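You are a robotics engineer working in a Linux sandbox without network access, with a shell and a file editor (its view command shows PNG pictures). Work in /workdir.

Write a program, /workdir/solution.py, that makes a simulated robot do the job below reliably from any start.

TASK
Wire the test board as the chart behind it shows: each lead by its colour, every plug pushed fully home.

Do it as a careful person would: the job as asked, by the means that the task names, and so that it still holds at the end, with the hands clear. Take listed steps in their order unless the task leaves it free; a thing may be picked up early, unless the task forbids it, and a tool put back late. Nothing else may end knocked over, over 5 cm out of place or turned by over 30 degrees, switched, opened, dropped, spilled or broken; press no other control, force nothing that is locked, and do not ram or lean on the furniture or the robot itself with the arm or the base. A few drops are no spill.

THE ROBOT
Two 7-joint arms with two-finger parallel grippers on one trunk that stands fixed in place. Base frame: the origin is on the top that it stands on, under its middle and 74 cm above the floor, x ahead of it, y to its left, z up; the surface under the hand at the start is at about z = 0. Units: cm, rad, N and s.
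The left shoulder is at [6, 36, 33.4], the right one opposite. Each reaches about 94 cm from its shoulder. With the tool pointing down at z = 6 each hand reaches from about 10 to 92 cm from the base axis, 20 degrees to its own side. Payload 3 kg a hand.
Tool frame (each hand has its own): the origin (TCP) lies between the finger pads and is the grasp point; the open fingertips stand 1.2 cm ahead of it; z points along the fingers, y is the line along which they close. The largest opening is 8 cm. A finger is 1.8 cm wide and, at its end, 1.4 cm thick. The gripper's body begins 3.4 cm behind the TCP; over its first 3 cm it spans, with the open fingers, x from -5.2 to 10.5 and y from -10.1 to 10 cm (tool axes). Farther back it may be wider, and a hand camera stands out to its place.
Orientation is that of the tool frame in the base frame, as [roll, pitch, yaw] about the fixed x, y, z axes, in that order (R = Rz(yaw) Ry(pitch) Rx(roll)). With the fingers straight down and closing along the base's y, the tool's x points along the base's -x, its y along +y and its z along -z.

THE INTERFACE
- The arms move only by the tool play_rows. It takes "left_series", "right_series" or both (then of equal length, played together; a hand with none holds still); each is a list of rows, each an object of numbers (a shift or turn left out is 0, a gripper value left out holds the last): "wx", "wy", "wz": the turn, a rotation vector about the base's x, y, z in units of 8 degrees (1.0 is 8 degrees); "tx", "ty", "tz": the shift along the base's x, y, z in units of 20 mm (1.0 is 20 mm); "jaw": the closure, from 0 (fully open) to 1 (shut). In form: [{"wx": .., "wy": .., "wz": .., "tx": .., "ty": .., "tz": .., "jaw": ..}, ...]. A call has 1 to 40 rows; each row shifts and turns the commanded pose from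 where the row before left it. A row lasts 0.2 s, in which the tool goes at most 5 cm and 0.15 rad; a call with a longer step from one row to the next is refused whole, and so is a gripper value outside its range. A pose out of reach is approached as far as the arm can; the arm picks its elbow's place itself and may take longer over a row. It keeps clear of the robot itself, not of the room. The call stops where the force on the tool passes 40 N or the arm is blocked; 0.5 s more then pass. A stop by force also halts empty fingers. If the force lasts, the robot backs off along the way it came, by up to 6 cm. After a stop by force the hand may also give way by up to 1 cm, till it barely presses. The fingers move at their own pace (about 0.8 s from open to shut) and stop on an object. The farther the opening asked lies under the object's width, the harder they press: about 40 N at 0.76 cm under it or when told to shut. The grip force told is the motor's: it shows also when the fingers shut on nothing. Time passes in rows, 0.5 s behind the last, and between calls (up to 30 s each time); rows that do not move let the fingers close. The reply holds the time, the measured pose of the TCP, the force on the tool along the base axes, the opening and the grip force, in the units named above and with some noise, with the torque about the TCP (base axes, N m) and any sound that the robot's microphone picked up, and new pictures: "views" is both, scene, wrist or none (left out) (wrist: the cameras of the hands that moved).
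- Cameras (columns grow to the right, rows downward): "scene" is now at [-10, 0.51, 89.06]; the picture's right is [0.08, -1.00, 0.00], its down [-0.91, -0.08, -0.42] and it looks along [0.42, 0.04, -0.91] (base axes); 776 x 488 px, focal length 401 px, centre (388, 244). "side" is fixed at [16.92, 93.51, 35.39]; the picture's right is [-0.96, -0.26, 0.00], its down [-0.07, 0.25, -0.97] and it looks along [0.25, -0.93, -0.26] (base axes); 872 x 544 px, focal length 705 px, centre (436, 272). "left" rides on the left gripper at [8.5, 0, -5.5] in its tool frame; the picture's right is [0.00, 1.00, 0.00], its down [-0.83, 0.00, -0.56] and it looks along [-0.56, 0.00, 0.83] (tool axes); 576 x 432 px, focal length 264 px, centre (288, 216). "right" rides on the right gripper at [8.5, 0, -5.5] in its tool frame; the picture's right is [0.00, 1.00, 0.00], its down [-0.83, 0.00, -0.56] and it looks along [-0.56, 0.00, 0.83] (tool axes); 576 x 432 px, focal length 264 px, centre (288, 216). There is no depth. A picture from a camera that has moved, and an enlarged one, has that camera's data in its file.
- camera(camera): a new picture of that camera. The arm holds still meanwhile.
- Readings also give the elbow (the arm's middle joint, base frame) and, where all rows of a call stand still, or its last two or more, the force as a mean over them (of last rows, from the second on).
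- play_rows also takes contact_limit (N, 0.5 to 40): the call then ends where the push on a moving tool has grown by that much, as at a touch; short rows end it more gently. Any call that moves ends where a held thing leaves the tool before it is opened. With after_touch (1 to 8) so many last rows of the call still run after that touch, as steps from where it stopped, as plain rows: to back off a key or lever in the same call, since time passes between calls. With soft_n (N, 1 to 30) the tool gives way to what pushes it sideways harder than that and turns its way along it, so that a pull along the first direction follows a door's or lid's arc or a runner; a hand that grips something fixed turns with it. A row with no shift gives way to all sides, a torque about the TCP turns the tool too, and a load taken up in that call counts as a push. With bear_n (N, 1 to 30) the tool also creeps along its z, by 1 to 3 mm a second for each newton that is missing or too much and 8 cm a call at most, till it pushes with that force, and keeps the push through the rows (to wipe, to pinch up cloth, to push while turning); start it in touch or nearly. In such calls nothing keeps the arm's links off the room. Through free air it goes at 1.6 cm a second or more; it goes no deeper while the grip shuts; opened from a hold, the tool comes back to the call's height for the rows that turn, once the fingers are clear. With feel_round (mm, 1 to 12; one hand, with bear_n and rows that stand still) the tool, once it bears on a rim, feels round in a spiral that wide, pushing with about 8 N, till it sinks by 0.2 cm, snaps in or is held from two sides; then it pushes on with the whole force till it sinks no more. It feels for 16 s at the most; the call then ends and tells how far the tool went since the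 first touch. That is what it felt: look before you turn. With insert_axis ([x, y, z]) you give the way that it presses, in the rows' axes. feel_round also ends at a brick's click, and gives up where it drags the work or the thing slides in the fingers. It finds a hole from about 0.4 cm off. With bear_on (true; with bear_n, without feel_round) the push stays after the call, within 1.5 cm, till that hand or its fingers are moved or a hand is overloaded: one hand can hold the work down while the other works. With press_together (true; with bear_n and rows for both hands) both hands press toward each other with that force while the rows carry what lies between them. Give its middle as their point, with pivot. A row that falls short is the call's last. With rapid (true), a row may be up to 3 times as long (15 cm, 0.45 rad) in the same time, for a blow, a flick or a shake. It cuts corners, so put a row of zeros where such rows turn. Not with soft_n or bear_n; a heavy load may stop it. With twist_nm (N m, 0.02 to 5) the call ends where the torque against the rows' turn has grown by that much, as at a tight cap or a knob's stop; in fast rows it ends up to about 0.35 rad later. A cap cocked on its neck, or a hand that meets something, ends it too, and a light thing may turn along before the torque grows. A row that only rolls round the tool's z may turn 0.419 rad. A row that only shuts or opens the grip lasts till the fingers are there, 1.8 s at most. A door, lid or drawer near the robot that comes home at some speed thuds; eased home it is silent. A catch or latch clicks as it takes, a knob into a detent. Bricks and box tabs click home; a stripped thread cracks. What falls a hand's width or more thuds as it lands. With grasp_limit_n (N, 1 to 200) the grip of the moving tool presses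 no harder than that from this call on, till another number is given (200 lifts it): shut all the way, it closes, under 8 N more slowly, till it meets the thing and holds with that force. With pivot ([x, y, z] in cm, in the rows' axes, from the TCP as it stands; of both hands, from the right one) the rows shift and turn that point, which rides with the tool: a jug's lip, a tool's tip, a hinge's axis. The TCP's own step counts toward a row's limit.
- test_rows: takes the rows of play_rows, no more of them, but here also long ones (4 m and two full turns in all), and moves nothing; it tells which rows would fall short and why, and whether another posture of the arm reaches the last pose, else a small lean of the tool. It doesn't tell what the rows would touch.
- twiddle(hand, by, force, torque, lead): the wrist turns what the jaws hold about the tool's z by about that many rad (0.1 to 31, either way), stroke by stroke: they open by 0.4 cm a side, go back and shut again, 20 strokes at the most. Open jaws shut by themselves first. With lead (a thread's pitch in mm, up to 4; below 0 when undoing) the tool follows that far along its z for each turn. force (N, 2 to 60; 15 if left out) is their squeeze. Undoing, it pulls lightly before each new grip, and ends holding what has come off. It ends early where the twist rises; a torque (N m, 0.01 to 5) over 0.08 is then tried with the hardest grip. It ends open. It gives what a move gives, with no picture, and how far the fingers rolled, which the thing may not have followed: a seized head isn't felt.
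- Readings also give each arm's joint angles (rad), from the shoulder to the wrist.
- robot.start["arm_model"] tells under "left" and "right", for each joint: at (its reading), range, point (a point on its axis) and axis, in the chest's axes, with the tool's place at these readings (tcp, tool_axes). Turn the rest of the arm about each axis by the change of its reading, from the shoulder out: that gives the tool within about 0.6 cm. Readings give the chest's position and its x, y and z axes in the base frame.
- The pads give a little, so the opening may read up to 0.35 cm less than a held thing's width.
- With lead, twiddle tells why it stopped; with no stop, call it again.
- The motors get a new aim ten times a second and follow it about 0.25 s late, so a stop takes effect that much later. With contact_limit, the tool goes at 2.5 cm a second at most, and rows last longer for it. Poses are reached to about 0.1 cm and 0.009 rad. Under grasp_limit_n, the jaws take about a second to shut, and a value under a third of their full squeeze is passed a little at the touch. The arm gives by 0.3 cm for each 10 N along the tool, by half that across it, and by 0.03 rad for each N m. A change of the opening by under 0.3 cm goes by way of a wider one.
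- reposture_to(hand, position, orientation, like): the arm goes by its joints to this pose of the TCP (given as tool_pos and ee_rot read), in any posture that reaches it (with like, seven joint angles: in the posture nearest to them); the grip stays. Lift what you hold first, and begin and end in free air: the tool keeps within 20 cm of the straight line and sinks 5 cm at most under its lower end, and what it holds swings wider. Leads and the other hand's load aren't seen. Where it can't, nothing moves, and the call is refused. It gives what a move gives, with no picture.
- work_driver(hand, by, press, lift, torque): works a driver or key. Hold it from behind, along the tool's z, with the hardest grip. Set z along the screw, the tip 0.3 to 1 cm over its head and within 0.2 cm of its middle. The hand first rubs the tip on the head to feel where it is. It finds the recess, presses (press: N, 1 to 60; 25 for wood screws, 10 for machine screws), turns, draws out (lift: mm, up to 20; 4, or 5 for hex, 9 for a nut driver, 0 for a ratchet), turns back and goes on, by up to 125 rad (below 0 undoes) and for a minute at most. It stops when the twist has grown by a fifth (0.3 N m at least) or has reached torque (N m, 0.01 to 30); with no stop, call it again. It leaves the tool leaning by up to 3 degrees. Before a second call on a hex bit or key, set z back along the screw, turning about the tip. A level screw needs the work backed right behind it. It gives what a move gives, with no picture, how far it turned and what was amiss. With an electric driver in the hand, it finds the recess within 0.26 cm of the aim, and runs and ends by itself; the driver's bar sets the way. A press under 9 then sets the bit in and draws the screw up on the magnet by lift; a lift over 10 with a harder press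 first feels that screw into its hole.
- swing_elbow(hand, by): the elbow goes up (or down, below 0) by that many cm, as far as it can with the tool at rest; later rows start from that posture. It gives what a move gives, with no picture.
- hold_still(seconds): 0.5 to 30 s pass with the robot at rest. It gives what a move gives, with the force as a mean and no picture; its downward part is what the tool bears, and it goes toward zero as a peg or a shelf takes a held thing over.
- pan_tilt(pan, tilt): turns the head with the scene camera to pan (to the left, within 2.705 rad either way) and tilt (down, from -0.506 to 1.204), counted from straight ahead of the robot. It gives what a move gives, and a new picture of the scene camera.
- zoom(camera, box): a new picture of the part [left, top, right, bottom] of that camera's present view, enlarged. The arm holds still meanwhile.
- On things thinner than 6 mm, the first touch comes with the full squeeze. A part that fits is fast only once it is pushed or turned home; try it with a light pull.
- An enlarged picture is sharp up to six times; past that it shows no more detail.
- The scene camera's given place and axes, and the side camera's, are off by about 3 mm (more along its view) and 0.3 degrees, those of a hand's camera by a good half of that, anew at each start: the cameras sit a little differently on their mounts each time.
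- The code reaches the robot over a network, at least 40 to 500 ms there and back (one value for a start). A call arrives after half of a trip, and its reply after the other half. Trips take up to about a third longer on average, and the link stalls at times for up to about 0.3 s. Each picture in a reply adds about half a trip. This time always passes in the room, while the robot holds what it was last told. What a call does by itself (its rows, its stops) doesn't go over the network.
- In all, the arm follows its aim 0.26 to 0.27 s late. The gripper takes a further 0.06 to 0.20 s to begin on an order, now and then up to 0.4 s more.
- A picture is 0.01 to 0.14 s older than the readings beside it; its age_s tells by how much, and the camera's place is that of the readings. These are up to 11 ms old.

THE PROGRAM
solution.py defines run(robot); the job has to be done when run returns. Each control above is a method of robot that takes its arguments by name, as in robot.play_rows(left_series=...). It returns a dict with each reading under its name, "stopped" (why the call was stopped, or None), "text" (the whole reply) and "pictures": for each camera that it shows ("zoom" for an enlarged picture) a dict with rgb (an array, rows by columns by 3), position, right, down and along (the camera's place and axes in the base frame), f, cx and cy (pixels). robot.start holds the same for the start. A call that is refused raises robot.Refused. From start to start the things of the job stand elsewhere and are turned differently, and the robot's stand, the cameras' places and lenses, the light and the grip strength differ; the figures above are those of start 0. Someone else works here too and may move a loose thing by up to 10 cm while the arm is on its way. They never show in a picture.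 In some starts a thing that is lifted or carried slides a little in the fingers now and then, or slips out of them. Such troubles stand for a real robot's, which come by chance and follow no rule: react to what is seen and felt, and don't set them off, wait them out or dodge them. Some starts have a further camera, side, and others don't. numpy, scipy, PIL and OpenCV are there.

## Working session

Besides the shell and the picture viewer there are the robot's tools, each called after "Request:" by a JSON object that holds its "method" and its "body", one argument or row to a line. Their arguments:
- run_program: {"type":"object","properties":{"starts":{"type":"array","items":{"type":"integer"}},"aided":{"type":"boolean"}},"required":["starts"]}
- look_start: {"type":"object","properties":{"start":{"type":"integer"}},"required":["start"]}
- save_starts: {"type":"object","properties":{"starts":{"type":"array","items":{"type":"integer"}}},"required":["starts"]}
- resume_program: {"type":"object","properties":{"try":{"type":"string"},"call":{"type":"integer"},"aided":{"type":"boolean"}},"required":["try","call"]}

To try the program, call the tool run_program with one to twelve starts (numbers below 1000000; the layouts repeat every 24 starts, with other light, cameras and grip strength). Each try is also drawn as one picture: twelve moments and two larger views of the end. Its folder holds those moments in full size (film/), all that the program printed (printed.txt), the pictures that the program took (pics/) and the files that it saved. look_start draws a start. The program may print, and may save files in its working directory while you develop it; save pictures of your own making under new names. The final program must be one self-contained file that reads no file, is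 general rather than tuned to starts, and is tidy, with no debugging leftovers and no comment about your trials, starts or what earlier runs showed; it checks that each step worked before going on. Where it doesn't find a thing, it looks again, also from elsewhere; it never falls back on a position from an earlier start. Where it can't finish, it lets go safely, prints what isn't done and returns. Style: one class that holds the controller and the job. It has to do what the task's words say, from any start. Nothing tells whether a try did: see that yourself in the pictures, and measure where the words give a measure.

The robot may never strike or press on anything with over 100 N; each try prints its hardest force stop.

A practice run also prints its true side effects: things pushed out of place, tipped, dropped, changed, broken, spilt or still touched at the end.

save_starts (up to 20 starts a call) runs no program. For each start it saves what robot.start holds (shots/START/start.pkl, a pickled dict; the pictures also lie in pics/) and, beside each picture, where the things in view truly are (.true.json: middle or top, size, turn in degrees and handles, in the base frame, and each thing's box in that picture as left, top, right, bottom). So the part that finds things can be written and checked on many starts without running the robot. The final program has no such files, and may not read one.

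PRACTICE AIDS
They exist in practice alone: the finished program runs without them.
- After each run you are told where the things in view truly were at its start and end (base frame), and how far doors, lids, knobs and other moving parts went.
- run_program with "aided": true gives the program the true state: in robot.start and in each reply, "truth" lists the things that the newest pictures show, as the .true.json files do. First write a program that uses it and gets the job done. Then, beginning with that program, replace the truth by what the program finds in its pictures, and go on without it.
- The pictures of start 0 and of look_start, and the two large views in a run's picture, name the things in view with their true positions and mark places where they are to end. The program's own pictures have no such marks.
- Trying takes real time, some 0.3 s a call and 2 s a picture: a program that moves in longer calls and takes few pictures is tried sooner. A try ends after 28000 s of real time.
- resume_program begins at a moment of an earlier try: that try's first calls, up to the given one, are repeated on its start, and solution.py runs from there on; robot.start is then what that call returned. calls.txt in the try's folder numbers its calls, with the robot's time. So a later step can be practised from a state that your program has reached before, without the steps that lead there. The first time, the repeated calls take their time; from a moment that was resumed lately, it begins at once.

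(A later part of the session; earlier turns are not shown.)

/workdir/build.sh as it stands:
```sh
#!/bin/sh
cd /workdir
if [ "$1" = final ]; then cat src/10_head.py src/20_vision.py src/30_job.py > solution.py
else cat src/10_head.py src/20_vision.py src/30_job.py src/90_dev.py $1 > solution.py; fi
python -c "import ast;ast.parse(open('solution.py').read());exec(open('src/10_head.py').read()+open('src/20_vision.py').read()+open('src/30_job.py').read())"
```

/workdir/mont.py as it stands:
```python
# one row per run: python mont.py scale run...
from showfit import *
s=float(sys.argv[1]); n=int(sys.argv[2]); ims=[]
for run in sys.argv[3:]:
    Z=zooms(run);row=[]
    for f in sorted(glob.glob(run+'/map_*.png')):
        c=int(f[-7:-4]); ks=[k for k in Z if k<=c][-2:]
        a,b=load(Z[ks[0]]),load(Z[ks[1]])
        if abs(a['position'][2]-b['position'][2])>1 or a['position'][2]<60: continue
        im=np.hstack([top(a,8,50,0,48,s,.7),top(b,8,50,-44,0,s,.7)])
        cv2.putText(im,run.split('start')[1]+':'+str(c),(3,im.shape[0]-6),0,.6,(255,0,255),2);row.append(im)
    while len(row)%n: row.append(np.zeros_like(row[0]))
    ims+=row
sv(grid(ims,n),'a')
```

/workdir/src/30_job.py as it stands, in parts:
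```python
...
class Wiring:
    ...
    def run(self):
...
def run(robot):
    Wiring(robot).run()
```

```bash
cd /workdir; ./build.sh
```

```text
(no output)
```

Request:
{"method": "run_program", "body": {
  "starts": [0,1,2,4,7,9,16,22],
  "aided": true
}}

```text
start 0: the program ran to its end; ended at 682 s after 278 calls; force stops 1, the hardest at 40 N; side effects: none; picture: runs/015_start0/film.png
truly, at the start (base frame, cm): green lead middle [29.9, 10.4, 0.3]; green plug middle [36.0, 20.1, 0.8], turned -54.0 degrees; green plug middle [42.1, 11.6, 0.8], turned -54.0 degrees; yellow lead middle [16.2, -4.6, 0.5]; yellow plug middle [27.2, -1.6, 0.8], turned -100.0 degrees; yellow plug middle [26.4, -10.4, 0.8], turned -95.0 degrees; blue lead middle [26.5, 30.4, 0.3]; blue plug middle [34.0, 39.6, 0.8], turned -65.0 degrees; blue plug middle [38.3, 30.2, 0.8], turned -65.0 degrees; white lead middle [22.0, -4.0, 0.3]; white plug middle [30.7, 4.0, 0.8], turned -76.0 degrees; white plug middle [33.7, -6.0, 0.8], turned -72.0 degrees; red lead middle [14.3, -17.6, 0.3]; red plug middle [26.0, -17.2, 0.8], turned -115.0 degrees; red plug middle [21.7, -26.7, 0.8], turned -115.0 degrees; wiring chart middle [64.0, 2.1, 13.3], turned -89.0 degrees
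truly, at the end (base frame, cm): green lead middle [33.6, 20.6, 1.9]; green plug middle [43.7, 28.0, 4.0], turned -90.0 degrees; green plug middle [43.7, 11.7, 4.0], turned -91.0 degrees; yellow lead middle [33.8, -0.6, 2.0]; yellow plug middle [43.7, 8.3, 4.0], turned -90.0 degrees; yellow plug middle [43.8, -9.5, 4.0], turned -90.0 degrees; blue lead middle [33.5, 12.1, 2.0]; blue plug middle [43.7, 19.5, 4.0], turned -90.0 degrees; blue plug middle [43.7, 5.0, 4.0], turned -89.0 degrees; white lead middle [34.1, -8.0, 1.9]; white plug middle [43.7, 1.8, 4.0], turned -92.0 degrees; white plug middle [43.7, -18.0, 4.1], turned -90.0 degrees; red lead middle [34.9, -14.0, 2.5]; red plug middle [43.6, -1.6, 4.0], turned -90.0 degrees; red plug middle [43.6, -26.5, 4.0], turned -90.0 degrees
calls 278 time 682.1 wired 10

start 1: the program crashed; ended at 10 s after 7 calls; force stops 0; side effects: none; picture: runs/015_start1/film.png
truly, at the start (base frame, cm): green lead middle [17.2, 10.6, 0.4]; green plug middle [27.1, 16.8, 0.8], turned -84.0 degrees; green plug middle [28.5, 6.6, 0.8], turned -84.0 degrees; yellow lead middle [23.4, -9.1, 0.3]; yellow plug middle [33.6, -3.0, 0.8], turned -85.0 degrees; yellow plug middle [34.5, -13.4, 0.8], turned -85.0 degrees; blue lead middle [29.9, 36.8, 0.3]; blue plug middle [40.8, 41.5, 0.8], turned -93.0 degrees; blue plug middle [40.3, 31.1, 0.8], turned -93.0 degrees; white lead middle [25.1, 13.5, 0.3]; white plug middle [35.1, 19.9, 0.8], turned -83.0 degrees; white plug middle [36.3, 9.6, 0.8], turned -83.0 degrees; red lead middle [33.2, -31.6, 0.3]; red plug middle [41.7, -23.6, 0.8], turned -73.0 degrees; red plug middle [44.7, -33.5, 0.8], turned -73.0 degrees; wiring chart middle [63.0, 11.4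, 13.3], turned -91.0 degrees
truly, at the end (base frame, cm): green lead middle [17.2, 10.6, 0.4]; green plug middle [27.1, 16.8, 0.8], turned -84.0 degrees; green plug middle [28.5, 6.6, 0.8], turned -84.0 degrees; yellow lead middle [23.4, -9.1, 0.3]; yellow plug middle [33.6, -3.0, 0.8], turned -85.0 degrees; yellow plug middle [34.5, -13.4, 0.8], turned -85.0 degrees; blue lead middle [29.9, 36.8, 0.3]; blue plug middle [40.8, 41.5, 0.8], turned -93.0 degrees; blue plug middle [40.3, 31.1, 0.8], turned -93.0 degrees; white lead middle [25.1, 13.5, 0.3]; white plug middle [35.1, 19.9, 0.8], turned -83.0 degrees; white plug middle [36.3, 9.6, 0.8], turned -83.0 degrees; red lead middle [33.2, -31.6, 0.3]; red plug middle [41.7, -23.6, 0.8], turned -73.0 degrees; red plug middle [44.7, -33.5, 0.8], turned -73.0 degrees
solution.py:179: RuntimeWarning: divide by zero encountered in scalar divide
  width = np.linalg.norm(corners[1] - corners[0]) / np.linalg.norm(corners[3] - corners[0])
calls 7 time 9.1 wired 0
Traceback (most recent call last):
  File "solution.py", line 1286, in run
    w.run()
    ~~~~~^^
  File "solution.py", line 1174, in run
    self.read_task()
    ~~~~~~~~~~~~~~^^
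  File "solution.py", line 611, in read_task
    labels = self.find_labels(20 * pan)
  File "solution.py", line 633, in find_labels
    labels += [label for label in read_labels(pic, middle)
                                  ~~~~~~~~~~~^^^^^^^^^^^^^
  File "solution.py", line 259, in read_labels
    word = lettering(rgb, box)
  File "solution.py", line 180, in lettering
    size = (int(60 * width), 60)
            ~~~^^^^^^^^^^^^
OverflowError: cannot convert float infinity to integer

start 2: the program ran to its end; ended at 967 s after 388 calls; force stops 0; side effects: none; picture: runs/015_start2/film.png
truly, at the start (base frame, cm): green lead middle [20.6, 1.3, 0.3]; green plug middle [27.7, 10.8, 0.8], turned -63.0 degrees; green plug middle [32.5, 1.6, 0.8], turned -63.0 degrees; yellow lead middle [20.8, -13.3, 0.3]; yellow plug middle [31.4, -7.9, 0.8], turned -89.0 degrees; yellow plug middle [31.6, -18.3, 0.8], turned -89.0 degrees; blue lead middle [26.1, 17.1, 0.3]; blue plug middle [34.3, 25.2, 0.8], turned -67.0 degrees; blue plug middle [38.4, 15.6, 0.8], turned -67.0 degrees; white lead middle [30.4, 4.3, 0.4]; white plug middle [40.7, 10.3, 0.8], turned -87.0 degrees; white plug middle [41.2, -0.1, 0.8], turned -87.0 degrees; red lead middle [28.0, -29.1, 0.3]; red plug middle [39.5, -31.2, 0.8], turned -127.0 degrees; red plug middle [33.3, -39.5, 0.8], turned -127.0 degrees; wiring chart middle [63.7, 5.6, 13.3], turned -91.0 degrees
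truly, at the end (base frame, cm): green lead middle [35.5, 15.9, 2.3]; green plug middle [43.7, 28.0, 4.0], turned -88.0 degrees; green plug middle [43.7, 11.6, 3.9], turned -90.0 degrees; yellow lead middle [33.6, -0.4, 2.6]; yellow plug middle [43.7, 8.3, 4.0], turned -90.0 degrees; yellow plug middle [43.8, -9.5, 4.0], turned -90.0 degrees; blue lead middle [39.0, 5.7, 4.5]; blue plug middle [41.8, 15.1, 1.6], turned -45.0 degrees; blue plug middle [43.6, 5.0, 4.0], turned -91.0 degrees; white lead middle [34.0, -8.4, 2.0]; white plug middle [43.7, 1.7, 4.0], turned -91.0 degrees; white plug middle [43.7, -18.0, 4.0], turned -91.0 degrees; red lead middle [34.9, -14.0, 2.4]; red plug middle [43.6, -1.6, 4.0], turned -89.0 degrees; red plug middle [43.6, -26.5, 4.0], turned -90.0 degrees
Trying again: the white lead was held back on its way.
Trying again: the white lead was held back on its way.
Trying again: the fingers closed to 1.43 cm on the blue plug.
Trying again: the white lead was held back on its way.
Trying again: there is no room to take the blue lead.
Trying again: there is no room to take the blue lead.
Trying again: there is no room to take the blue lead.
Trying again: there is no room to take the blue lead.
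Trying again: there is no room to take the blue lead.
Trying again: there is no room to take the blue lead.
Trying again: there is no room to take the blue lead.
Trying again: there is no room to take the blue lead.
Trying again: there is no room to take the blue lead.
Trying again: there is no room to take the blue lead.
Trying again: there is no room to take the blue lead.
Trying again: there is no room to take the blue lead.
Trying again: there is no room to take the blue lead.
Trying again: there is no room to take the blue lead.
Trying again: there is no room to take the blue lead.
Trying again: there is no room to take the blue lead.
Trying again: there is no room to take the blue lead.
Trying again: there is no room to take the blue lead.
calls 388 time 900.7 wired 9

start 4: the program ran to its end; ended at 926 s after 333 calls; force stops 0; side effects: none; picture: runs/015_start4/film.png
truly, at the start (base frame, cm): green lead middle [22.3, 12.6, 0.3]; green plug middle [31.0, 20.7, 0.8], turned -73.0 degrees; green plug middle [34.0, 10.7, 0.8], turned -73.0 degrees; yellow lead middle [30.7, -14.3, 0.3]; yellow plug middle [42.0, -10.6, 0.8], turned -98.0 degrees; yellow plug middle [40.6, -20.9, 0.8], turned -98.0 degrees; blue lead middle [26.5, 32.1, 0.3]; blue plug middle [35.9, 39.4, 0.8], turned -78.0 degrees; blue plug middle [38.1, 29.2, 0.8], turned -78.0 degrees; white lead middle [29.0, 4.5, 0.3]; white plug middle [41.0, 9.6, 0.8], turned -110.0 degrees; white plug middle [37.6, -0.2, 0.8], turned -110.0 degrees; red lead middle [22.8, -30.3, 0.3]; red plug middle [31.7, -22.7, 0.8], turned -76.0 degrees; red plug middle [34.2, -32.8, 0.8], turned -76.0 degrees; wiring chart middle [63.0, 2.9, 13.3], turned -91.0 degrees
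truly, at the end (base frame, cm): green lead middle [33.6, 19.9, 1.9]; green plug middle [43.7, 28.0, 4.0], turned -90.0 degrees; green plug middle [43.7, 11.7, 4.0], turned -91.0 degrees; yellow lead middle [33.8, -0.5, 1.9]; yellow plug middle [43.7, 8.4, 4.0], turned -91.0 degrees; yellow plug middle [43.7, -9.5, 4.0], turned -90.0 degrees; blue lead middle [33.5, 12.2, 2.1]; blue plug middle [43.7, 19.5, 4.0], turned -90.0 degrees; blue plug middle [43.8, 5.0, 4.0], turned -90.0 degrees; white lead middle [34.3, -10.1, 2.2]; white plug middle [43.7, 1.6, 4.0], turned -88.0 degrees; white plug middle [43.7, -18.0, 4.1], turned -90.0 degrees; red lead middle [35.0, -14.3, 2.0]; red plug middle [43.5, -1.7, 4.0], turned -87.0 degrees; red plug middle [43.6, -26.5, 4.0], turned -90.0 degrees
calls 333 time 925.5 wired 10

start 7: the program ran to its end; ended at 635 s after 268 calls; force stops 0; side effects: none; picture: runs/015_start7/film.png
truly, at the start (base frame, cm): green lead middle [30.0, 4.2, 0.3]; green plug middle [40.3, 10.0, 0.8], turned -87.0 degrees; green plug middle [40.9, -0.4, 0.8], turned -87.0 degrees; yellow lead middle [19.6, -19.1, 0.3]; yellow plug middle [28.0, -10.6, 0.8], turned -71.0 degrees; yellow plug middle [31.4, -20.5, 0.8], turned -71.0 degrees; blue lead middle [33.5, 35.8, 0.3]; blue plug middle [45.2, 34.2, 0.8], turned -124.0 degrees; blue plug middle [39.5, 25.5, 0.8], turned -124.0 degrees; white lead middle [29.9, -17.3, 0.4]; white plug middle [41.3, -13.2, 0.8], turned -99.0 degrees; white plug middle [39.6, -23.5, 0.8], turned -99.0 degrees; red lead middle [31.1, -44.4, 0.3]; red plug middle [41.2, -38.5, 0.8], turned -86.0 degrees; red plug middle [41.9, -48.9, 0.8], turned -86.0 degrees; wiring chart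 middle [62.4, -5.1, 13.3], turned -87.0 degrees
truly, at the end (base frame, cm): green lead middle [33.6, 9.9, 1.8]; green plug middle [43.7, 18.0, 4.0], turned -90.0 degrees; green plug middle [43.7, 1.7, 4.0], turned -92.0 degrees; yellow lead middle [33.8, -10.5, 2.0]; yellow plug middle [43.7, -1.7, 4.0], turned -90.0 degrees; yellow plug middle [43.7, -19.5, 4.0], turned -90.0 degrees; blue lead middle [33.5, 2.4, 2.0]; blue plug middle [43.7, 9.5, 4.0], turned -90.0 degrees; blue plug middle [43.7, -4.9, 4.0], turned -91.0 degrees; white lead middle [34.0, -18.3, 2.1]; white plug middle [43.7, -8.3, 4.0], turned -91.0 degrees; white plug middle [43.7, -28.0, 4.1], turned -90.0 degrees; red lead middle [34.9, -24.0, 2.6]; red plug middle [43.6, -11.6, 4.0], turned -90.0 degrees; red plug middle [43.6, -36.5, 4.0], turned -89.0 degrees
calls 268 time 634.7 wired 10

start 9: the program ran to its end; ended at 771 s after 571 calls; force stops 1, the hardest at 40 N; side effects: none; picture: runs/015_start9/film.png
truly, at the start (base frame, cm): green lead middle [29.7, 32.1, 0.5]; green plug middle [40.9, 30.3, 0.8], turned -130.0 degrees; green plug middle [35.6, 21.2, 0.8], turned -124.0 degrees; yellow lead middle [16.7, -1.7, 0.3]; yellow plug middle [27.8, 2.7, 0.8], turned -94.0 degrees; yellow plug middle [27.0, -7.6, 0.8], turned -94.0 degrees; blue lead middle [30.6, 37.4, 0.3]; blue plug middle [35.6, 48.2, 0.8], turned -51.0 degrees; blue plug middle [42.1, 40.1, 0.8], turned -51.0 degrees; white lead middle [30.5, 10.5, 0.3]; white plug middle [41.7, 14.6, 0.8], turned -96.0 degrees; white plug middle [40.6, 4.2, 0.8], turned -96.0 degrees; red lead middle [31.1, -26.3, 0.3]; red plug middle [38.4, -17.2, 0.8], turned -65.0 degrees; red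 plug middle [42.8, -26.6, 0.8], turned -65.0 degrees; wiring chart middle [61.9, 8.6, 13.3], turned -89.0 degrees
truly, at the end (base frame, cm): green lead middle [34.0, 26.5, 1.3]; green plug middle [42.5, 39.1, 0.8], turned -38.0 degrees; green plug middle [43.6, 21.7, 4.0], turned -93.0 degrees; yellow lead middle [33.8, 9.6, 1.9]; yellow plug middle [43.7, 18.4, 4.0], turned -93.0 degrees; yellow plug middle [43.7, 0.5, 4.0], turned -90.0 degrees; blue lead middle [33.6, 23.0, 2.0]; blue plug middle [43.7, 29.5, 4.0], turned -90.0 degrees; blue plug middle [43.7, 15.0, 4.0], turned -90.0 degrees; white lead middle [34.0, 1.7, 1.9]; white plug middle [43.7, 11.6, 4.0], turned -87.0 degrees; white plug middle [43.7, -8.0, 4.1], turned -90.0 degrees; red lead middle [34.9, -4.0, 2.5]; red plug middle [43.6, 8.4, 4.0], turned -90.0 degrees; red plug middle [43.6, -16.5, 4.0], turned -90.0 degrees
Trying again: the green plug slipped out of the fingers.
Trying again: there is no room to take the green lead.
Trying again: there is no room to take the green lead.
Trying again: there is no room to take the green lead.
Trying again: there is no room to take the green lead.
Trying again: there is no room to take the green lead.
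Trying again: there is no room to take the green lead.
Trying again: there is no room to take the green lead.
Trying again: there is no room to take the green lead.
Trying again: there is no room to take the green lead.
Trying again: there is no room to take the green lead.
Trying again: there is no room to take the green lead.
Trying again: there is no room to take the green lead.
Trying again: there is no room to take the green lead.
Trying again: there is no room to take the green lead.
Trying again: there is no room to take the green lead.
Trying again: there is no room to take the green lead.
Trying again: there is no room to take the green lead.
Trying again: there is no room to take the green lead.
Trying again: there is no room to take the green lead.
Trying again: there is no room to take the green lead.
Trying again: there is no room to take the green lead.
Trying again: there is no room to take the green lead.
Trying again: there is no room to take the green lead.
Trying again: there is no room to take the green lead.
calls 571 time 625.0 wired 9

start 16: the program ran to its end; ended at 804 s after 307 calls; force stops 0; side effects: none; picture: runs/015_start16/film.png
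truly, at the start (base frame, cm): green lead middle [17.0, 6.8, 0.3]; green plug middle [27.5, 12.3, 0.8], turned -88.0 degrees; green plug middle [27.8, 1.9, 0.8], turned -88.0 degrees; yellow lead middle [18.1, -14.0, 0.4]; yellow plug middle [28.4, -9.0, 0.8], turned -88.0 degrees; yellow plug middle [29.2, -19.3, 0.8], turned -93.0 degrees; blue lead middle [24.9, 32.0, 0.3]; blue plug middle [36.4, 34.9, 0.8], turned -102.0 degrees; blue plug middle [34.3, 24.7, 0.8], turned -102.0 degrees; white lead middle [26.9, -2.2, 0.4]; white plug middle [35.4, 5.3, 0.8], turned -71.0 degrees; white plug middle [38.9, -4.5, 0.8], turned -71.0 degrees; red lead middle [19.1, -17.8, 0.3]; red plug middle [30.1, -13.8, 0.8], turned -95.0 degrees; red plug middle [29.0, -24.1, 0.8], turned -97.0 degrees; wiring chart middle [62.1, -1.4, 13.3], turned -89.0 degrees
truly, at the end (base frame, cm): green lead middle [33.6, 19.9, 2.1]; green plug middle [43.7, 28.0, 4.0], turned -90.0 degrees; green plug middle [43.7, 11.6, 4.0], turned -90.0 degrees; yellow lead middle [33.7, -0.4, 2.1]; yellow plug middle [43.7, 8.3, 4.0], turned -90.0 degrees; yellow plug middle [43.8, -9.5, 4.0], turned -90.0 degrees; blue lead middle [33.5, 12.2, 2.0]; blue plug middle [43.7, 19.5, 4.0], turned -90.0 degrees; blue plug middle [43.7, 5.0, 4.0], turned -90.0 degrees; white lead middle [34.1, -7.6, 2.0]; white plug middle [43.7, 1.7, 4.1], turned -90.0 degrees; white plug middle [43.7, -18.0, 4.1], turned -90.0 degrees; red lead middle [35.1, -13.9, 2.0]; red plug middle [43.6, -1.6, 4.0], turned -90.0 degrees; red plug middle [43.6, -26.5, 4.0], turned -90.0 degrees
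calls 307 time 803.7 wired 10

start 22: the program ran to its end; ended at 852 s after 353 calls; force stops 0; side effects: none; picture: runs/015_start22/film.png
truly, at the start (base frame, cm): green lead middle [25.7, 20.6, 0.4]; green plug middle [37.5, 20.4, 0.8], turned -116.0 degrees; green plug middle [32.9, 11.1, 0.8], turned -118.0 degrees; yellow lead middle [25.4, -8.7, 0.3]; yellow plug middle [32.8, 0.7, 0.8], turned -64.0 degrees; yellow plug middle [37.3, -8.7, 0.8], turned -64.0 degrees; blue lead middle [26.2, 25.0, 0.4]; blue plug middle [31.5, 35.1, 0.8], turned -54.0 degrees; blue plug middle [38.4, 27.1, 0.8], turned -59.0 degrees; white lead middle [30.1, 8.3, 0.3]; white plug middle [41.0, 13.0, 0.8], turned -94.0 degrees; white plug middle [40.5, 2.6, 0.8], turned -93.0 degrees; red lead middle [28.5, -21.1, 0.3]; red plug middle [40.2, -21.0, 0.8], turned -116.0 degrees; red plug middle [35.8, -30.3, 0.8], turned -116.0 degrees; wiring chart middle [64.1, -0.9, 13.3], turned -89.0 degrees
truly, at the end (base frame, cm): green lead middle [34.1, 18.0, 2.0]; green plug middle [43.7, 28.0, 4.0], turned -89.0 degrees; green plug middle [43.7, 11.6, 4.0], turned -89.0 degrees; yellow lead middle [36.5, 2.1, 4.0]; yellow plug middle [43.6, 8.2, 4.0], turned -86.0 degrees; yellow plug middle [43.7, -9.5, 4.0], turned -91.0 degrees; blue lead middle [34.1, 14.4, 2.1]; blue plug middle [43.7, 19.5, 4.0], turned -90.0 degrees; blue plug middle [43.7, 5.0, 4.0], turned -90.0 degrees; white lead middle [36.4, -3.9, 2.6]; white plug middle [43.6, 1.9, 4.1], turned -94.0 degrees; white plug middle [43.7, -17.9, 4.0], turned -94.0 degrees; red lead middle [35.1, -14.2, 1.8]; red plug middle [43.5, -1.7, 4.0], turned -88.0 degrees; red plug middle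 [43.6, -26.5, 4.0], turned -91.0 degrees
Trying again: the green plug is no longer where it was.
Trying again: the green plug is no longer where it was.
Trying again: the green plug is no longer where it was.
Trying again: the green plug is no longer where it was.
Trying again: the green lead was held back on its way.
calls 353 time 852.3 wired 10
```

```bash
cd /workdir; cat > act.sh <<'E'
#!/bin/sh
# actions and setbacks of a run
grep -e "\] >" -e "\] !" -e "play_rows.*\(pop\|thud\|force\|left the\)" -e "gap_at" $1/log.txt | grep -v -e "gap_at -0" -e "gap_at 0.0" -e "no room" -e "draw_out" | sed -e 's/ sk0.00//; s/ ln0.21//; s/ bk0.35//; s/ sl1.5//; s/ cl0.13//; s/ g0.0//; s/  */ /g; s/] > /]/' | cut -c1-${2:-120} | tr '\n' ' '; echo
E
chmod +x act.sh; for s in 0 2 4 9 22; do echo "== $s"; ./act.sh runs/015_start$s; done; python mont.py 4.2 5 runs/015_start2 runs/015_start9 2>&1 | tail -1
```

```text
== 0
[16]shift bR(38,30) r 3.9 ->(32,31) [30]wire gL(36,20) r 2.7 [50]wire gR(42,12) l -3.8 sk0.30 ln0.31 g1.9 [70]shift yR(26,-10) l 6.6 ->(27,-23) cl0.55 g0.6 [78] play_rows left [27.38, -22.78, 2.04] [-0.3, -0.9, 1.4] 1.61 the force on the tool changed by as much as was asked;  [84]shift yL(27,-2) l 4.4 ->(21,-12) [92] play_rows left [21.31, -12.34, 1.86] [0.0, -0.3, 0.7] 1.58 the force on the tool changed by as much as was asked; t [99]wire wL(30,4) l 1.7 [119]wire wR(34,-7) l -6.8 [139]wire bR(32,31) r 2.1 sl0.8 g0.3 [160]wire bL(32,32) r -7.2 ln0.31 g0.2 [180]wire yL(22,-12) l 2.3 cl0.55 g0.7 [200]wire yR(24,-19) l -7.0 sk-0.30 g0.7 [220]wire rL(28,-17) l 1.0 [229] play_rows left [27.4, -16.86, 1.41] [0.4, 0.1, -0.4] 3.17 the force on the tool passed its limit at 40 N (the read [240]wire rR(23,-25) l -8.0 [256]check () 
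== 2
[16]shift gL(27,11) r 10.3 ->(20,9) cl0.55 g0.8 [24] play_rows right [19.81, 8.47, 2.07] [-0.4, -0.3, 0.9] 1.62 the force on the tool changed by as much as was asked; t [30]wire bR(38,15) r 8.0 [51]wire bL(34,25) r 2.7 [71]wire gL(21,9) r 13.3 [92]wire gR(32,2) l 4.9 g0.1 [112]shift yL(31,-8) l 11.2 ->(24,-6) [120] play_rows left [24.4, -6.43, 1.58] [0.3, -0.5, 0.1] 1.61 the force on the tool changed by as much as was asked; th [126]wire wR(41,-0) l 10.3 sk0.15 ln0.42 sl0.8 g1.0 [147]wire wL(31,16) r 0.8 cl0.55 g0.7 [154] play_rows right [38.05, 3.64, 6.78] [0.3, 2.3, -0.1] 1.62 the force on the tool changed by as much as was asked; t [154] ! the white lead was held back on its way [159] play_rows right [39.96, -62.23, 42.02] [1.1, 1.0, 0.2] 2.6 pop, thud  [162]check () [171] gap_at None [173] gap_at None [175] gap_at None [181]shift wL(33,12) r 5.2 ->(33,1) sl0.8 cl0.55 g3.0 [188] play_rows right [33.19, 9.08, 6.78] [1.0, 1.0, -0.7] 1.6 the force on the tool changed by as much as was asked; th [188] ! the white lead was held back on its way [196]shift bL(42,18) r 4.9 ->(24,15) sk-0.30 ln0.42 bk0.85 g1.6 [204] ! the fingers closed to 1.43 cm on the blue plug [209]wire wL(33,12) r 4.9 sl0.8 cl0.55 g2.0 [216] play_rows right [34.34, 8.24, 6.87] [1.0, 1.8, -0.1] 1.59 the force on the tool changed by as much as was asked; t [216] ! the white lead was held back on its way [224]shift yR(31,-18) l 8.7 ->(26,-18) [238]wire wL(34,11) l 7.0 sl0.8 cl0.55 g3.9 [261]wire rL(39,-31) l 5.4 sk0.15 ln0.31 g0.4 [282]wire rR(31,-29) l -2.1 [304]wire yL(25,-6) l 8.4 [324]shift yR(29,-15) l 6.3 ->(25,-2) bk0.85 sl0.8 cl0.55 g2.4 [332] play_rows left [25.41, -1.95, 2.13] [0.2, -1.2, 1.8] 1.6 the force on the tool changed by as much as was asked; th [339]wire yR(27,-2) l 1.0 
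== 4
[16]shift yL(42,-11) l 6.2 ->(25,-10) ln0.31 g0.2 [24] play_rows left [24.98, -9.85, 1.76] [0.2, -0.8, 2.0] 1.64 the force on the tool changed by as much as was asked; th [31]shift yR(41,-21) l 5.1 ->(28,-17) [39] play_rows left [27.91, -17.23, 1.67] [-0.2, 0.1, 1.0] 1.62 the force on the tool changed by as much as was asked; t [45]shift wR(38,-0) l 4.1 ->(23,-2) [60]wire rR(34,-33) l 2.1 sk-0.15 g0.3 [80]wire rL(32,-23) l -6.4 [100]shift bR(38,29) r 5.0 ->(33,31) [114]shift yR(29,-16) l 3.2 ->(23,-16) [122] play_rows left [23.5, -15.87, 1.62] [-0.5, -0.7, 1.1] 1.61 the force on the tool changed by as much as was asked;  [129]wire gL(31,21) r 1.2 [149]wire gR(34,11) r -4.8 sk0.15 g2.2 [169]shift wL(34,7) r 2.4 ->(25,7) [177] play_rows right [24.98, 6.64, 1.72] [0.3, -0.2, 1.0] 1.62 the force on the tool changed by as much as was asked; t [183]wire yL(26,-9) l 1.0 [203]wire yR(26,-16) l -7.7 [223]wire wL(25,7) r 0.1 [239]shift wR(27,-4) l -6.0 ->(26,-10) [254]wire wR(28,-10) l -8.0 [274]wire bR(33,31) r 1.1 [294]wire bL(34,32) r -7.5 sk-0.15 g0.5 [310]check () 
== 9
[16]shift yL(27,3) r 4.7 ->(22,4) cl0.55 g0.7 [24] play_rows right [21.6, 3.62, 2.06] [0.4, 0.1, 0.3] 1.62 the force on the tool changed by as much as was asked; the  [30]wire wL(42,15) r 2.9 ln0.31 g0.2 [46]wire wR(41,4) l -5.7 ln0.31 g0.2 [66]wire yL(22,4) r 2.3 [86]wire yR(27,-6) l -6.5 [107]wire rL(38,-17) l 2.5 [127]wire rR(38,-17) l -2.9 sk0.60 g3.6 [147]wire gR(35,21) r 7.8 sk-0.15 g0.3 [167]shift gL(41,30) r 5.9 ->(35,29) sk0.60 ln0.42 cl0.55 g7.1 [181]wire gL(36,29) l 0.9 sk0.30 ln0.12 g4.1 [191] play_rows left [35.66, 29.0, 1.31] [-0.2, 0.0, -0.5] 1.64 the force on the tool passed its limit at 40 N (the read [192] ! the green plug slipped out of the fingers [193] play_rows left [39.89, 62.0, 42.01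] [0.0, 0.1, -0.5] 1.6 thud  [225]wire bR(42,40) l 10.6 sk-0.45 ln0.31 cl0.55 g6.5 [246]wire bL(35,44) r -2.7 sk-0.15 ln0.42 g2.4 
== 22
[16]shift yR(37,-9) l 5.0 ->(24,-10) [30]wire rR(36,-31) l 3.6 [50]wire rL(40,-21) l -4.1 sk0.15 g0.2 [70]shift wR(40,2) r 5.1 ->(26,5) sl0.8 g0.3 [84]shift wR(29,2) r 5.4 ->(23,4) cl0.55 g0.7 [99]wire yR(25,-10) l 3.0 [119]wire yL(33,0) l -5.0 [139]wire wR(24,2) r 6.1 [159]wire wL(36,13) l 4.8 sk-0.15 g1.7 [180]shift gL(37,20) r 12.9 ->(23,16) sk-0.15 g0.4 [188] play_rows right [23.01, 15.8, 1.92] [-0.7, 0.2, 1.6] 1.61 the force on the tool changed by as much as was asked; t [194]wire bR(29,21) r 8.6 [214]wire bL(25,28) r 1.3 [234]wire gL(25,17) r 9.3 [254]shift gR(31,-0) r 0.3 ->(24,17) sk0.60 bk0.85 cl0.55 g5.0 [257] ! the green plug is no longer where it was [262]wire gR(31,-0) l 4.0 sk0.60 bk0.85 cl0.55 g5.0 [269] ! the green plug is no longer where it was [273]shift gR(31,-0) r 4.3 ->(24,17) sk0.60 bk0.85 cl0.55 g5.0 [276] ! the green plug is no longer where it was [280]wire gR(31,-0) r 5.6 sk0.60 bk0.85 cl0.55 g5.0 [287] ! the green plug is no longer where it was [302]wire gR(32,2) l 7.7 sk-0.45 ln0.12 cl0.55 g2.3 [309] play_rows left [38.32, 1.83, 4.15] [-2.0, -0.9, -0.4] 1.61 the force on the tool changed by as much as was asked;  [309] ! the green lead was held back on its way [310] play_rows left [38.26, 1.84, 4.19] [-0.8, -1.1, -2.7] 1.61 the force on the tool changed by as much as was asked;  [318]wire gR(36,1) l 7.4 sk0.30 ln0.31 g5.5 [330]check () [334] gap_at 0.10 
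```

View /workdir/v/a.png

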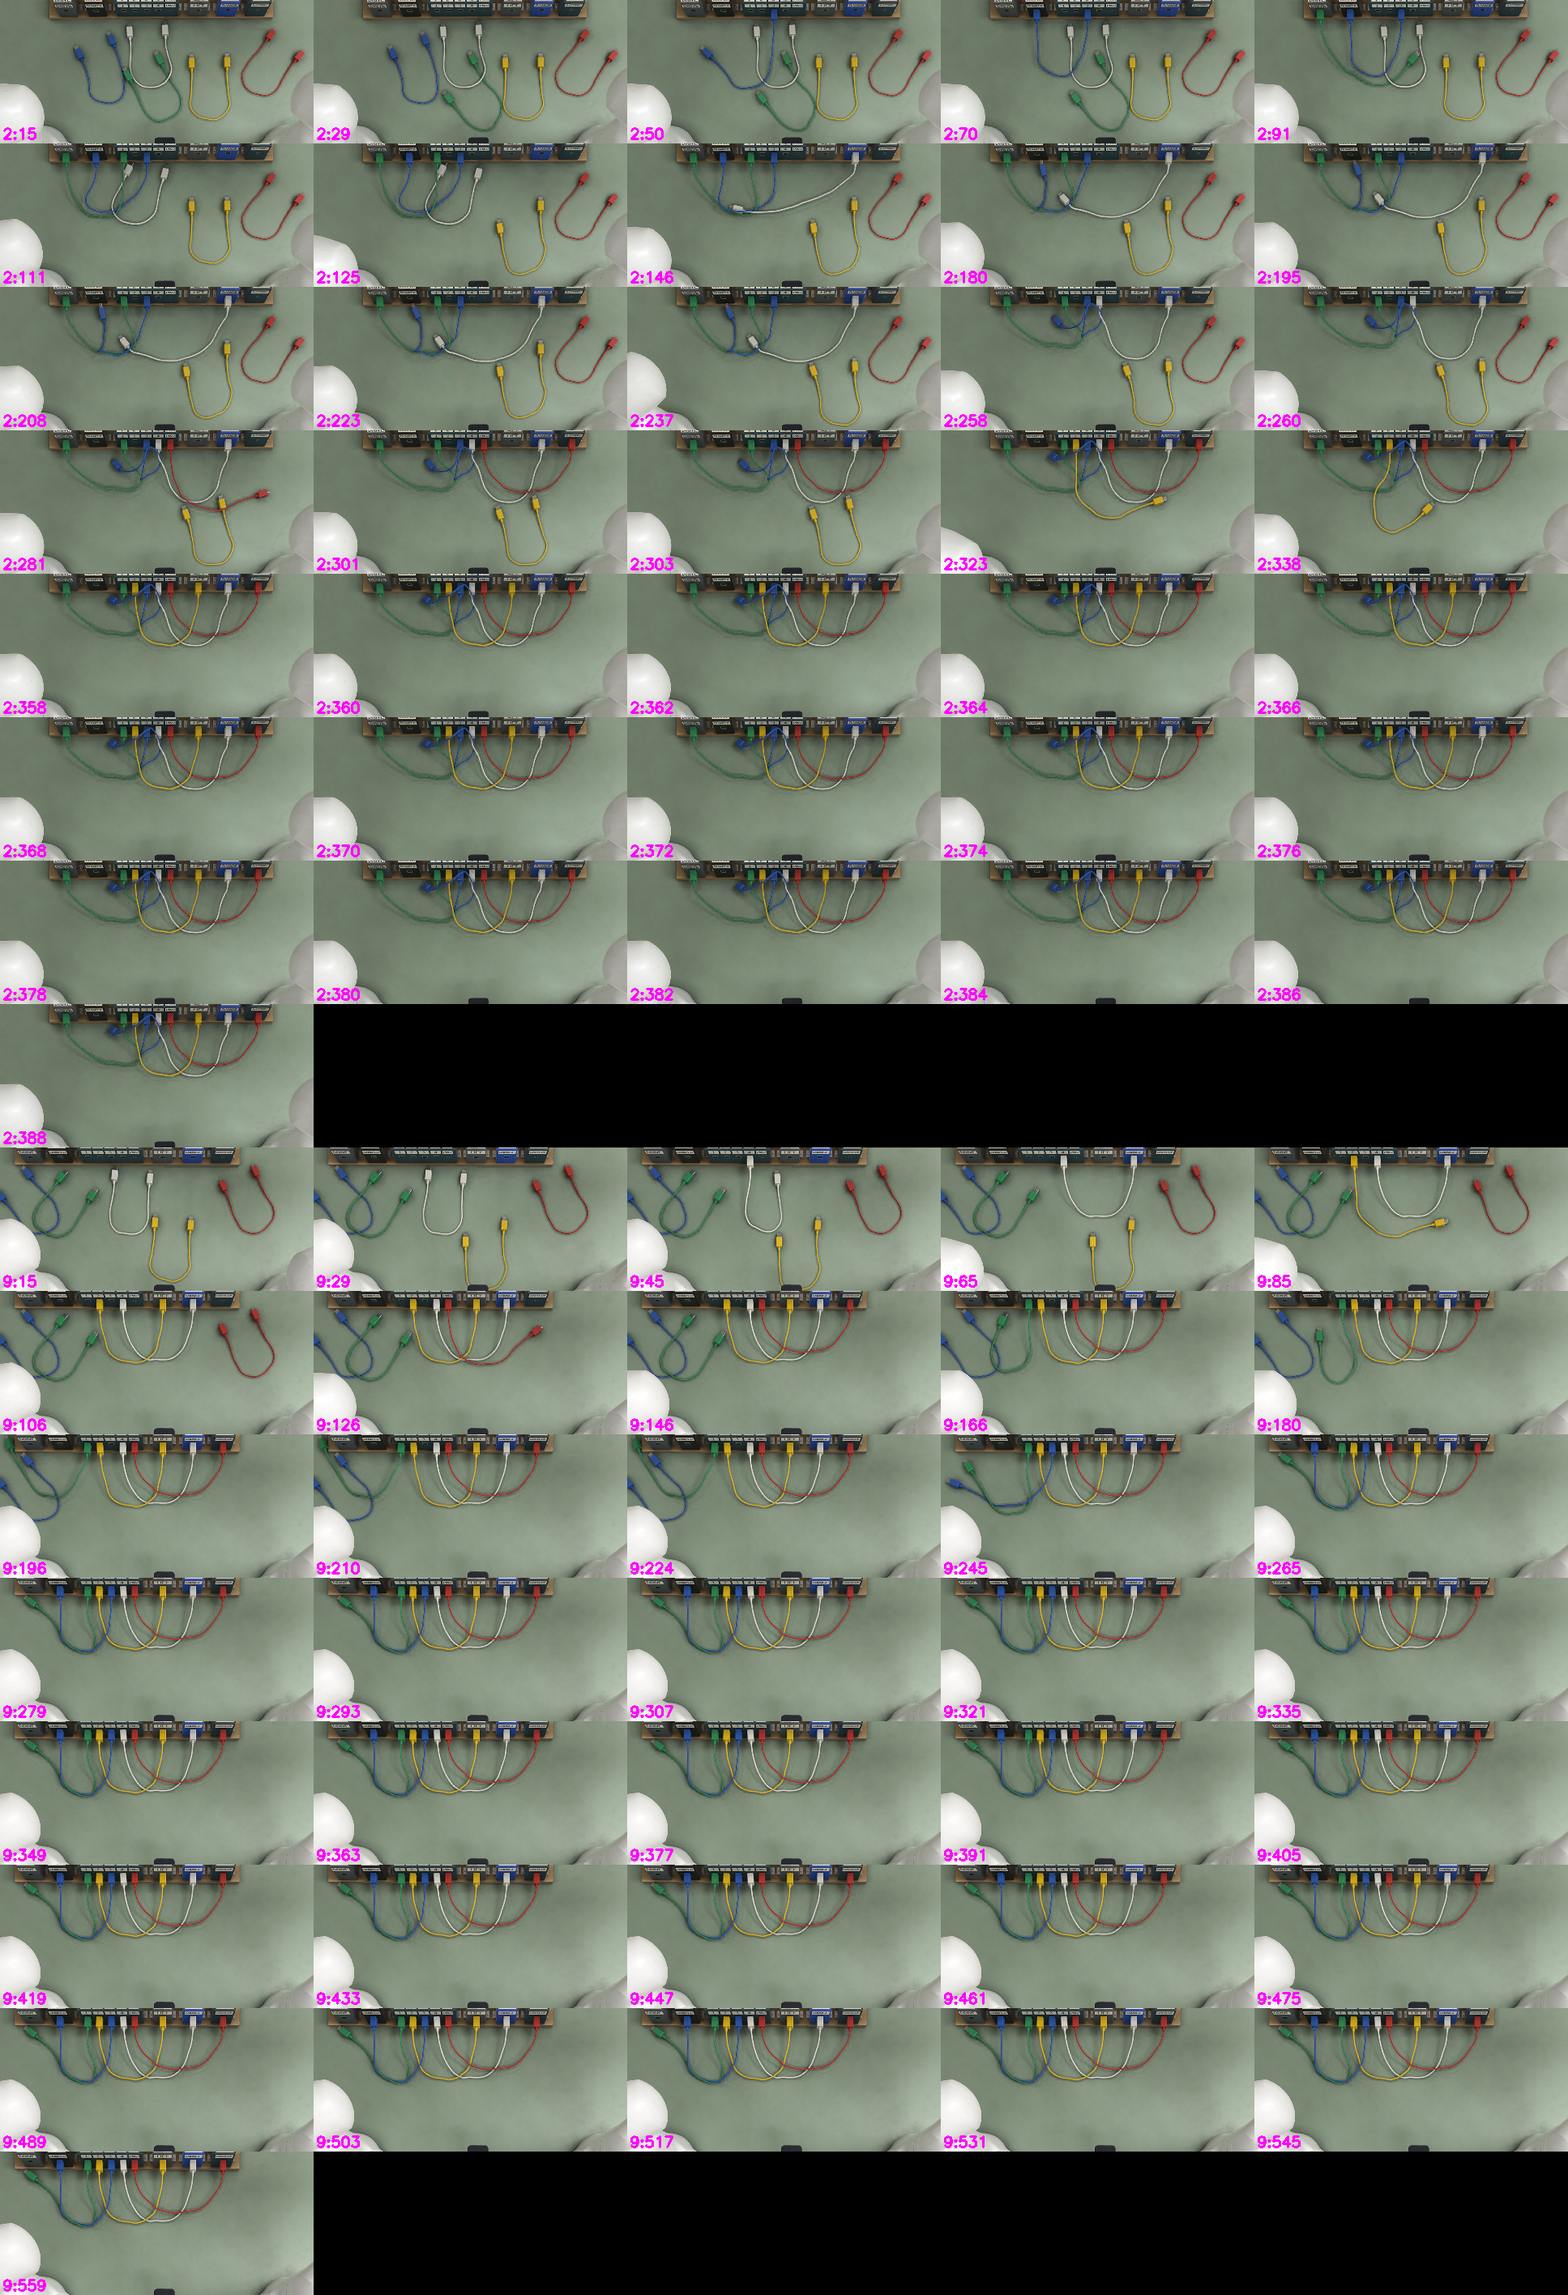

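```bash
cd /workdir; grep -A1 -B3 "passed its limit" runs/015_start9/log.txt runs/015_start0/log.txt | cut -c1-200; awk '$1>=188 && $1<=193' runs/015_start9/joints.txt; awk '$1>=227 && $1<=231' runs/015_start0/joints.txt; sed -n '190,192p' runs/015_start9/calls.txt | cut -c1-500; python - <<'E'
s=open('mont.py').read()
s=s.replace("for run in sys.argv[3:]:\n","for run in sys.argv[3:]:\n    run,*lim=run.split(':'); lo,hi=map(int,lim or (0,999))\n").replace("ks=[k","\n        if not lo<=c<=hi: continue\n        ks=[k").replace("c=int(f[-7:-4]); ","c=int(f[-7:-4])")
open('mont.py','w').write(s)
E
python mont.py 4.4 4 runs/015_start22
```

```text
runs/015_start9/log.txt-[181] > wire gL(36,29) l 0.9 sk0.30 ln0.12 bk0.35 sl1.5 cl0.13 g4.1
runs/015_start9/log.txt-[185] measure [44.65 38.21  4.25]
runs/015_start9/log.txt-[188]    fit [-0.31  0.16 -0.01] 0.82 err [-0.33  0.17  0.19] tilt 90 rise 0.0
runs/015_start9/log.txt:[191]     play_rows left [35.66, 29.0, 1.31] [-0.2, 0.0, -0.5] 1.64 the force on the tool passed its limit at 40 N (the readings  
runs/015_start9/log.txt-[191] set_opening 1.64
--
runs/015_start0/log.txt-[220] > wire rL(28,-17) l 1.0 sk0.00 ln0.21 bk0.35 sl1.5 cl0.13 g0.0
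runs/015_start0/log.txt-[224] measure [45.06 -1.62  4.04]
runs/015_start0/log.txt-[227]    fit [ 0.26 -0.15 -0.01] 0.87 err [ 0.24 -0.15 -0.02] tilt 90 rise -0.0
runs/015_start0/log.txt:[229]     play_rows left [27.4, -16.86, 1.41] [0.4, 0.1, -0.4] 3.17 the force on the tool passed its limit at 40 N (the readings  
runs/015_start0/log.txt-[230] set_opening 1.62
189 l [35.74, 29.27, 6.93] [-1.138, -0.628, 1.84, 2.889, 1.581, 0.494, -0.456] [0.5, -0.4, -0.3] 3.87
190 l [35.6, 29.13, 1.33] [-1.353, -0.81, 2.135, 2.786, 1.885, 0.569, -0.637] [0.1, 0.3, 3.4] 3.89
191 l [35.66, 29.0, 1.31] [-1.356, -0.806, 2.133, 2.782, 1.864, 0.572, -0.621] [-0.2, 0.0, -0.5] 1.64
192 l [39.52, 38.21, 4.56] [-1.628, -0.745, 1.963, 2.772, 1.71, 0.632, -1.206] [0.0, 0.6, 0.3] 1.68
193 l [39.89, 62.0, 42.01] [-1.524, -0.578, 0.709, 2.258, 0.372, 1.358, -0.986] [0.0, 0.1, -0.5] 1.6
228 l [27.43, -16.77, 7.02] [0.702, 0.543, 0.457, 2.164, -0.888, 0.48, 1.494] [-0.3, 0.9, -0.2] 3.17
229 l [27.4, -16.86, 1.41] [0.787, 0.674, 0.347, 2.103, -1.016, 0.403, 1.609] [0.4, 0.1, -0.4] 3.17
230 l [27.4, -16.86, 1.4] [0.787, 0.674, 0.347, 2.103, -1.016, 0.403, 1.609] [-0.1, -1.0, -0.1] 1.62
231 l [40.37, -1.64, 4.72] [0.534, 0.457, 0.227, 2.349, -0.909, 0.3, 1.599] [0.0, -0.4, 0.0] 1.62
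190 486.6 s play_rows
191 487.7 s play_rows
192 496.4 s play_rows
```

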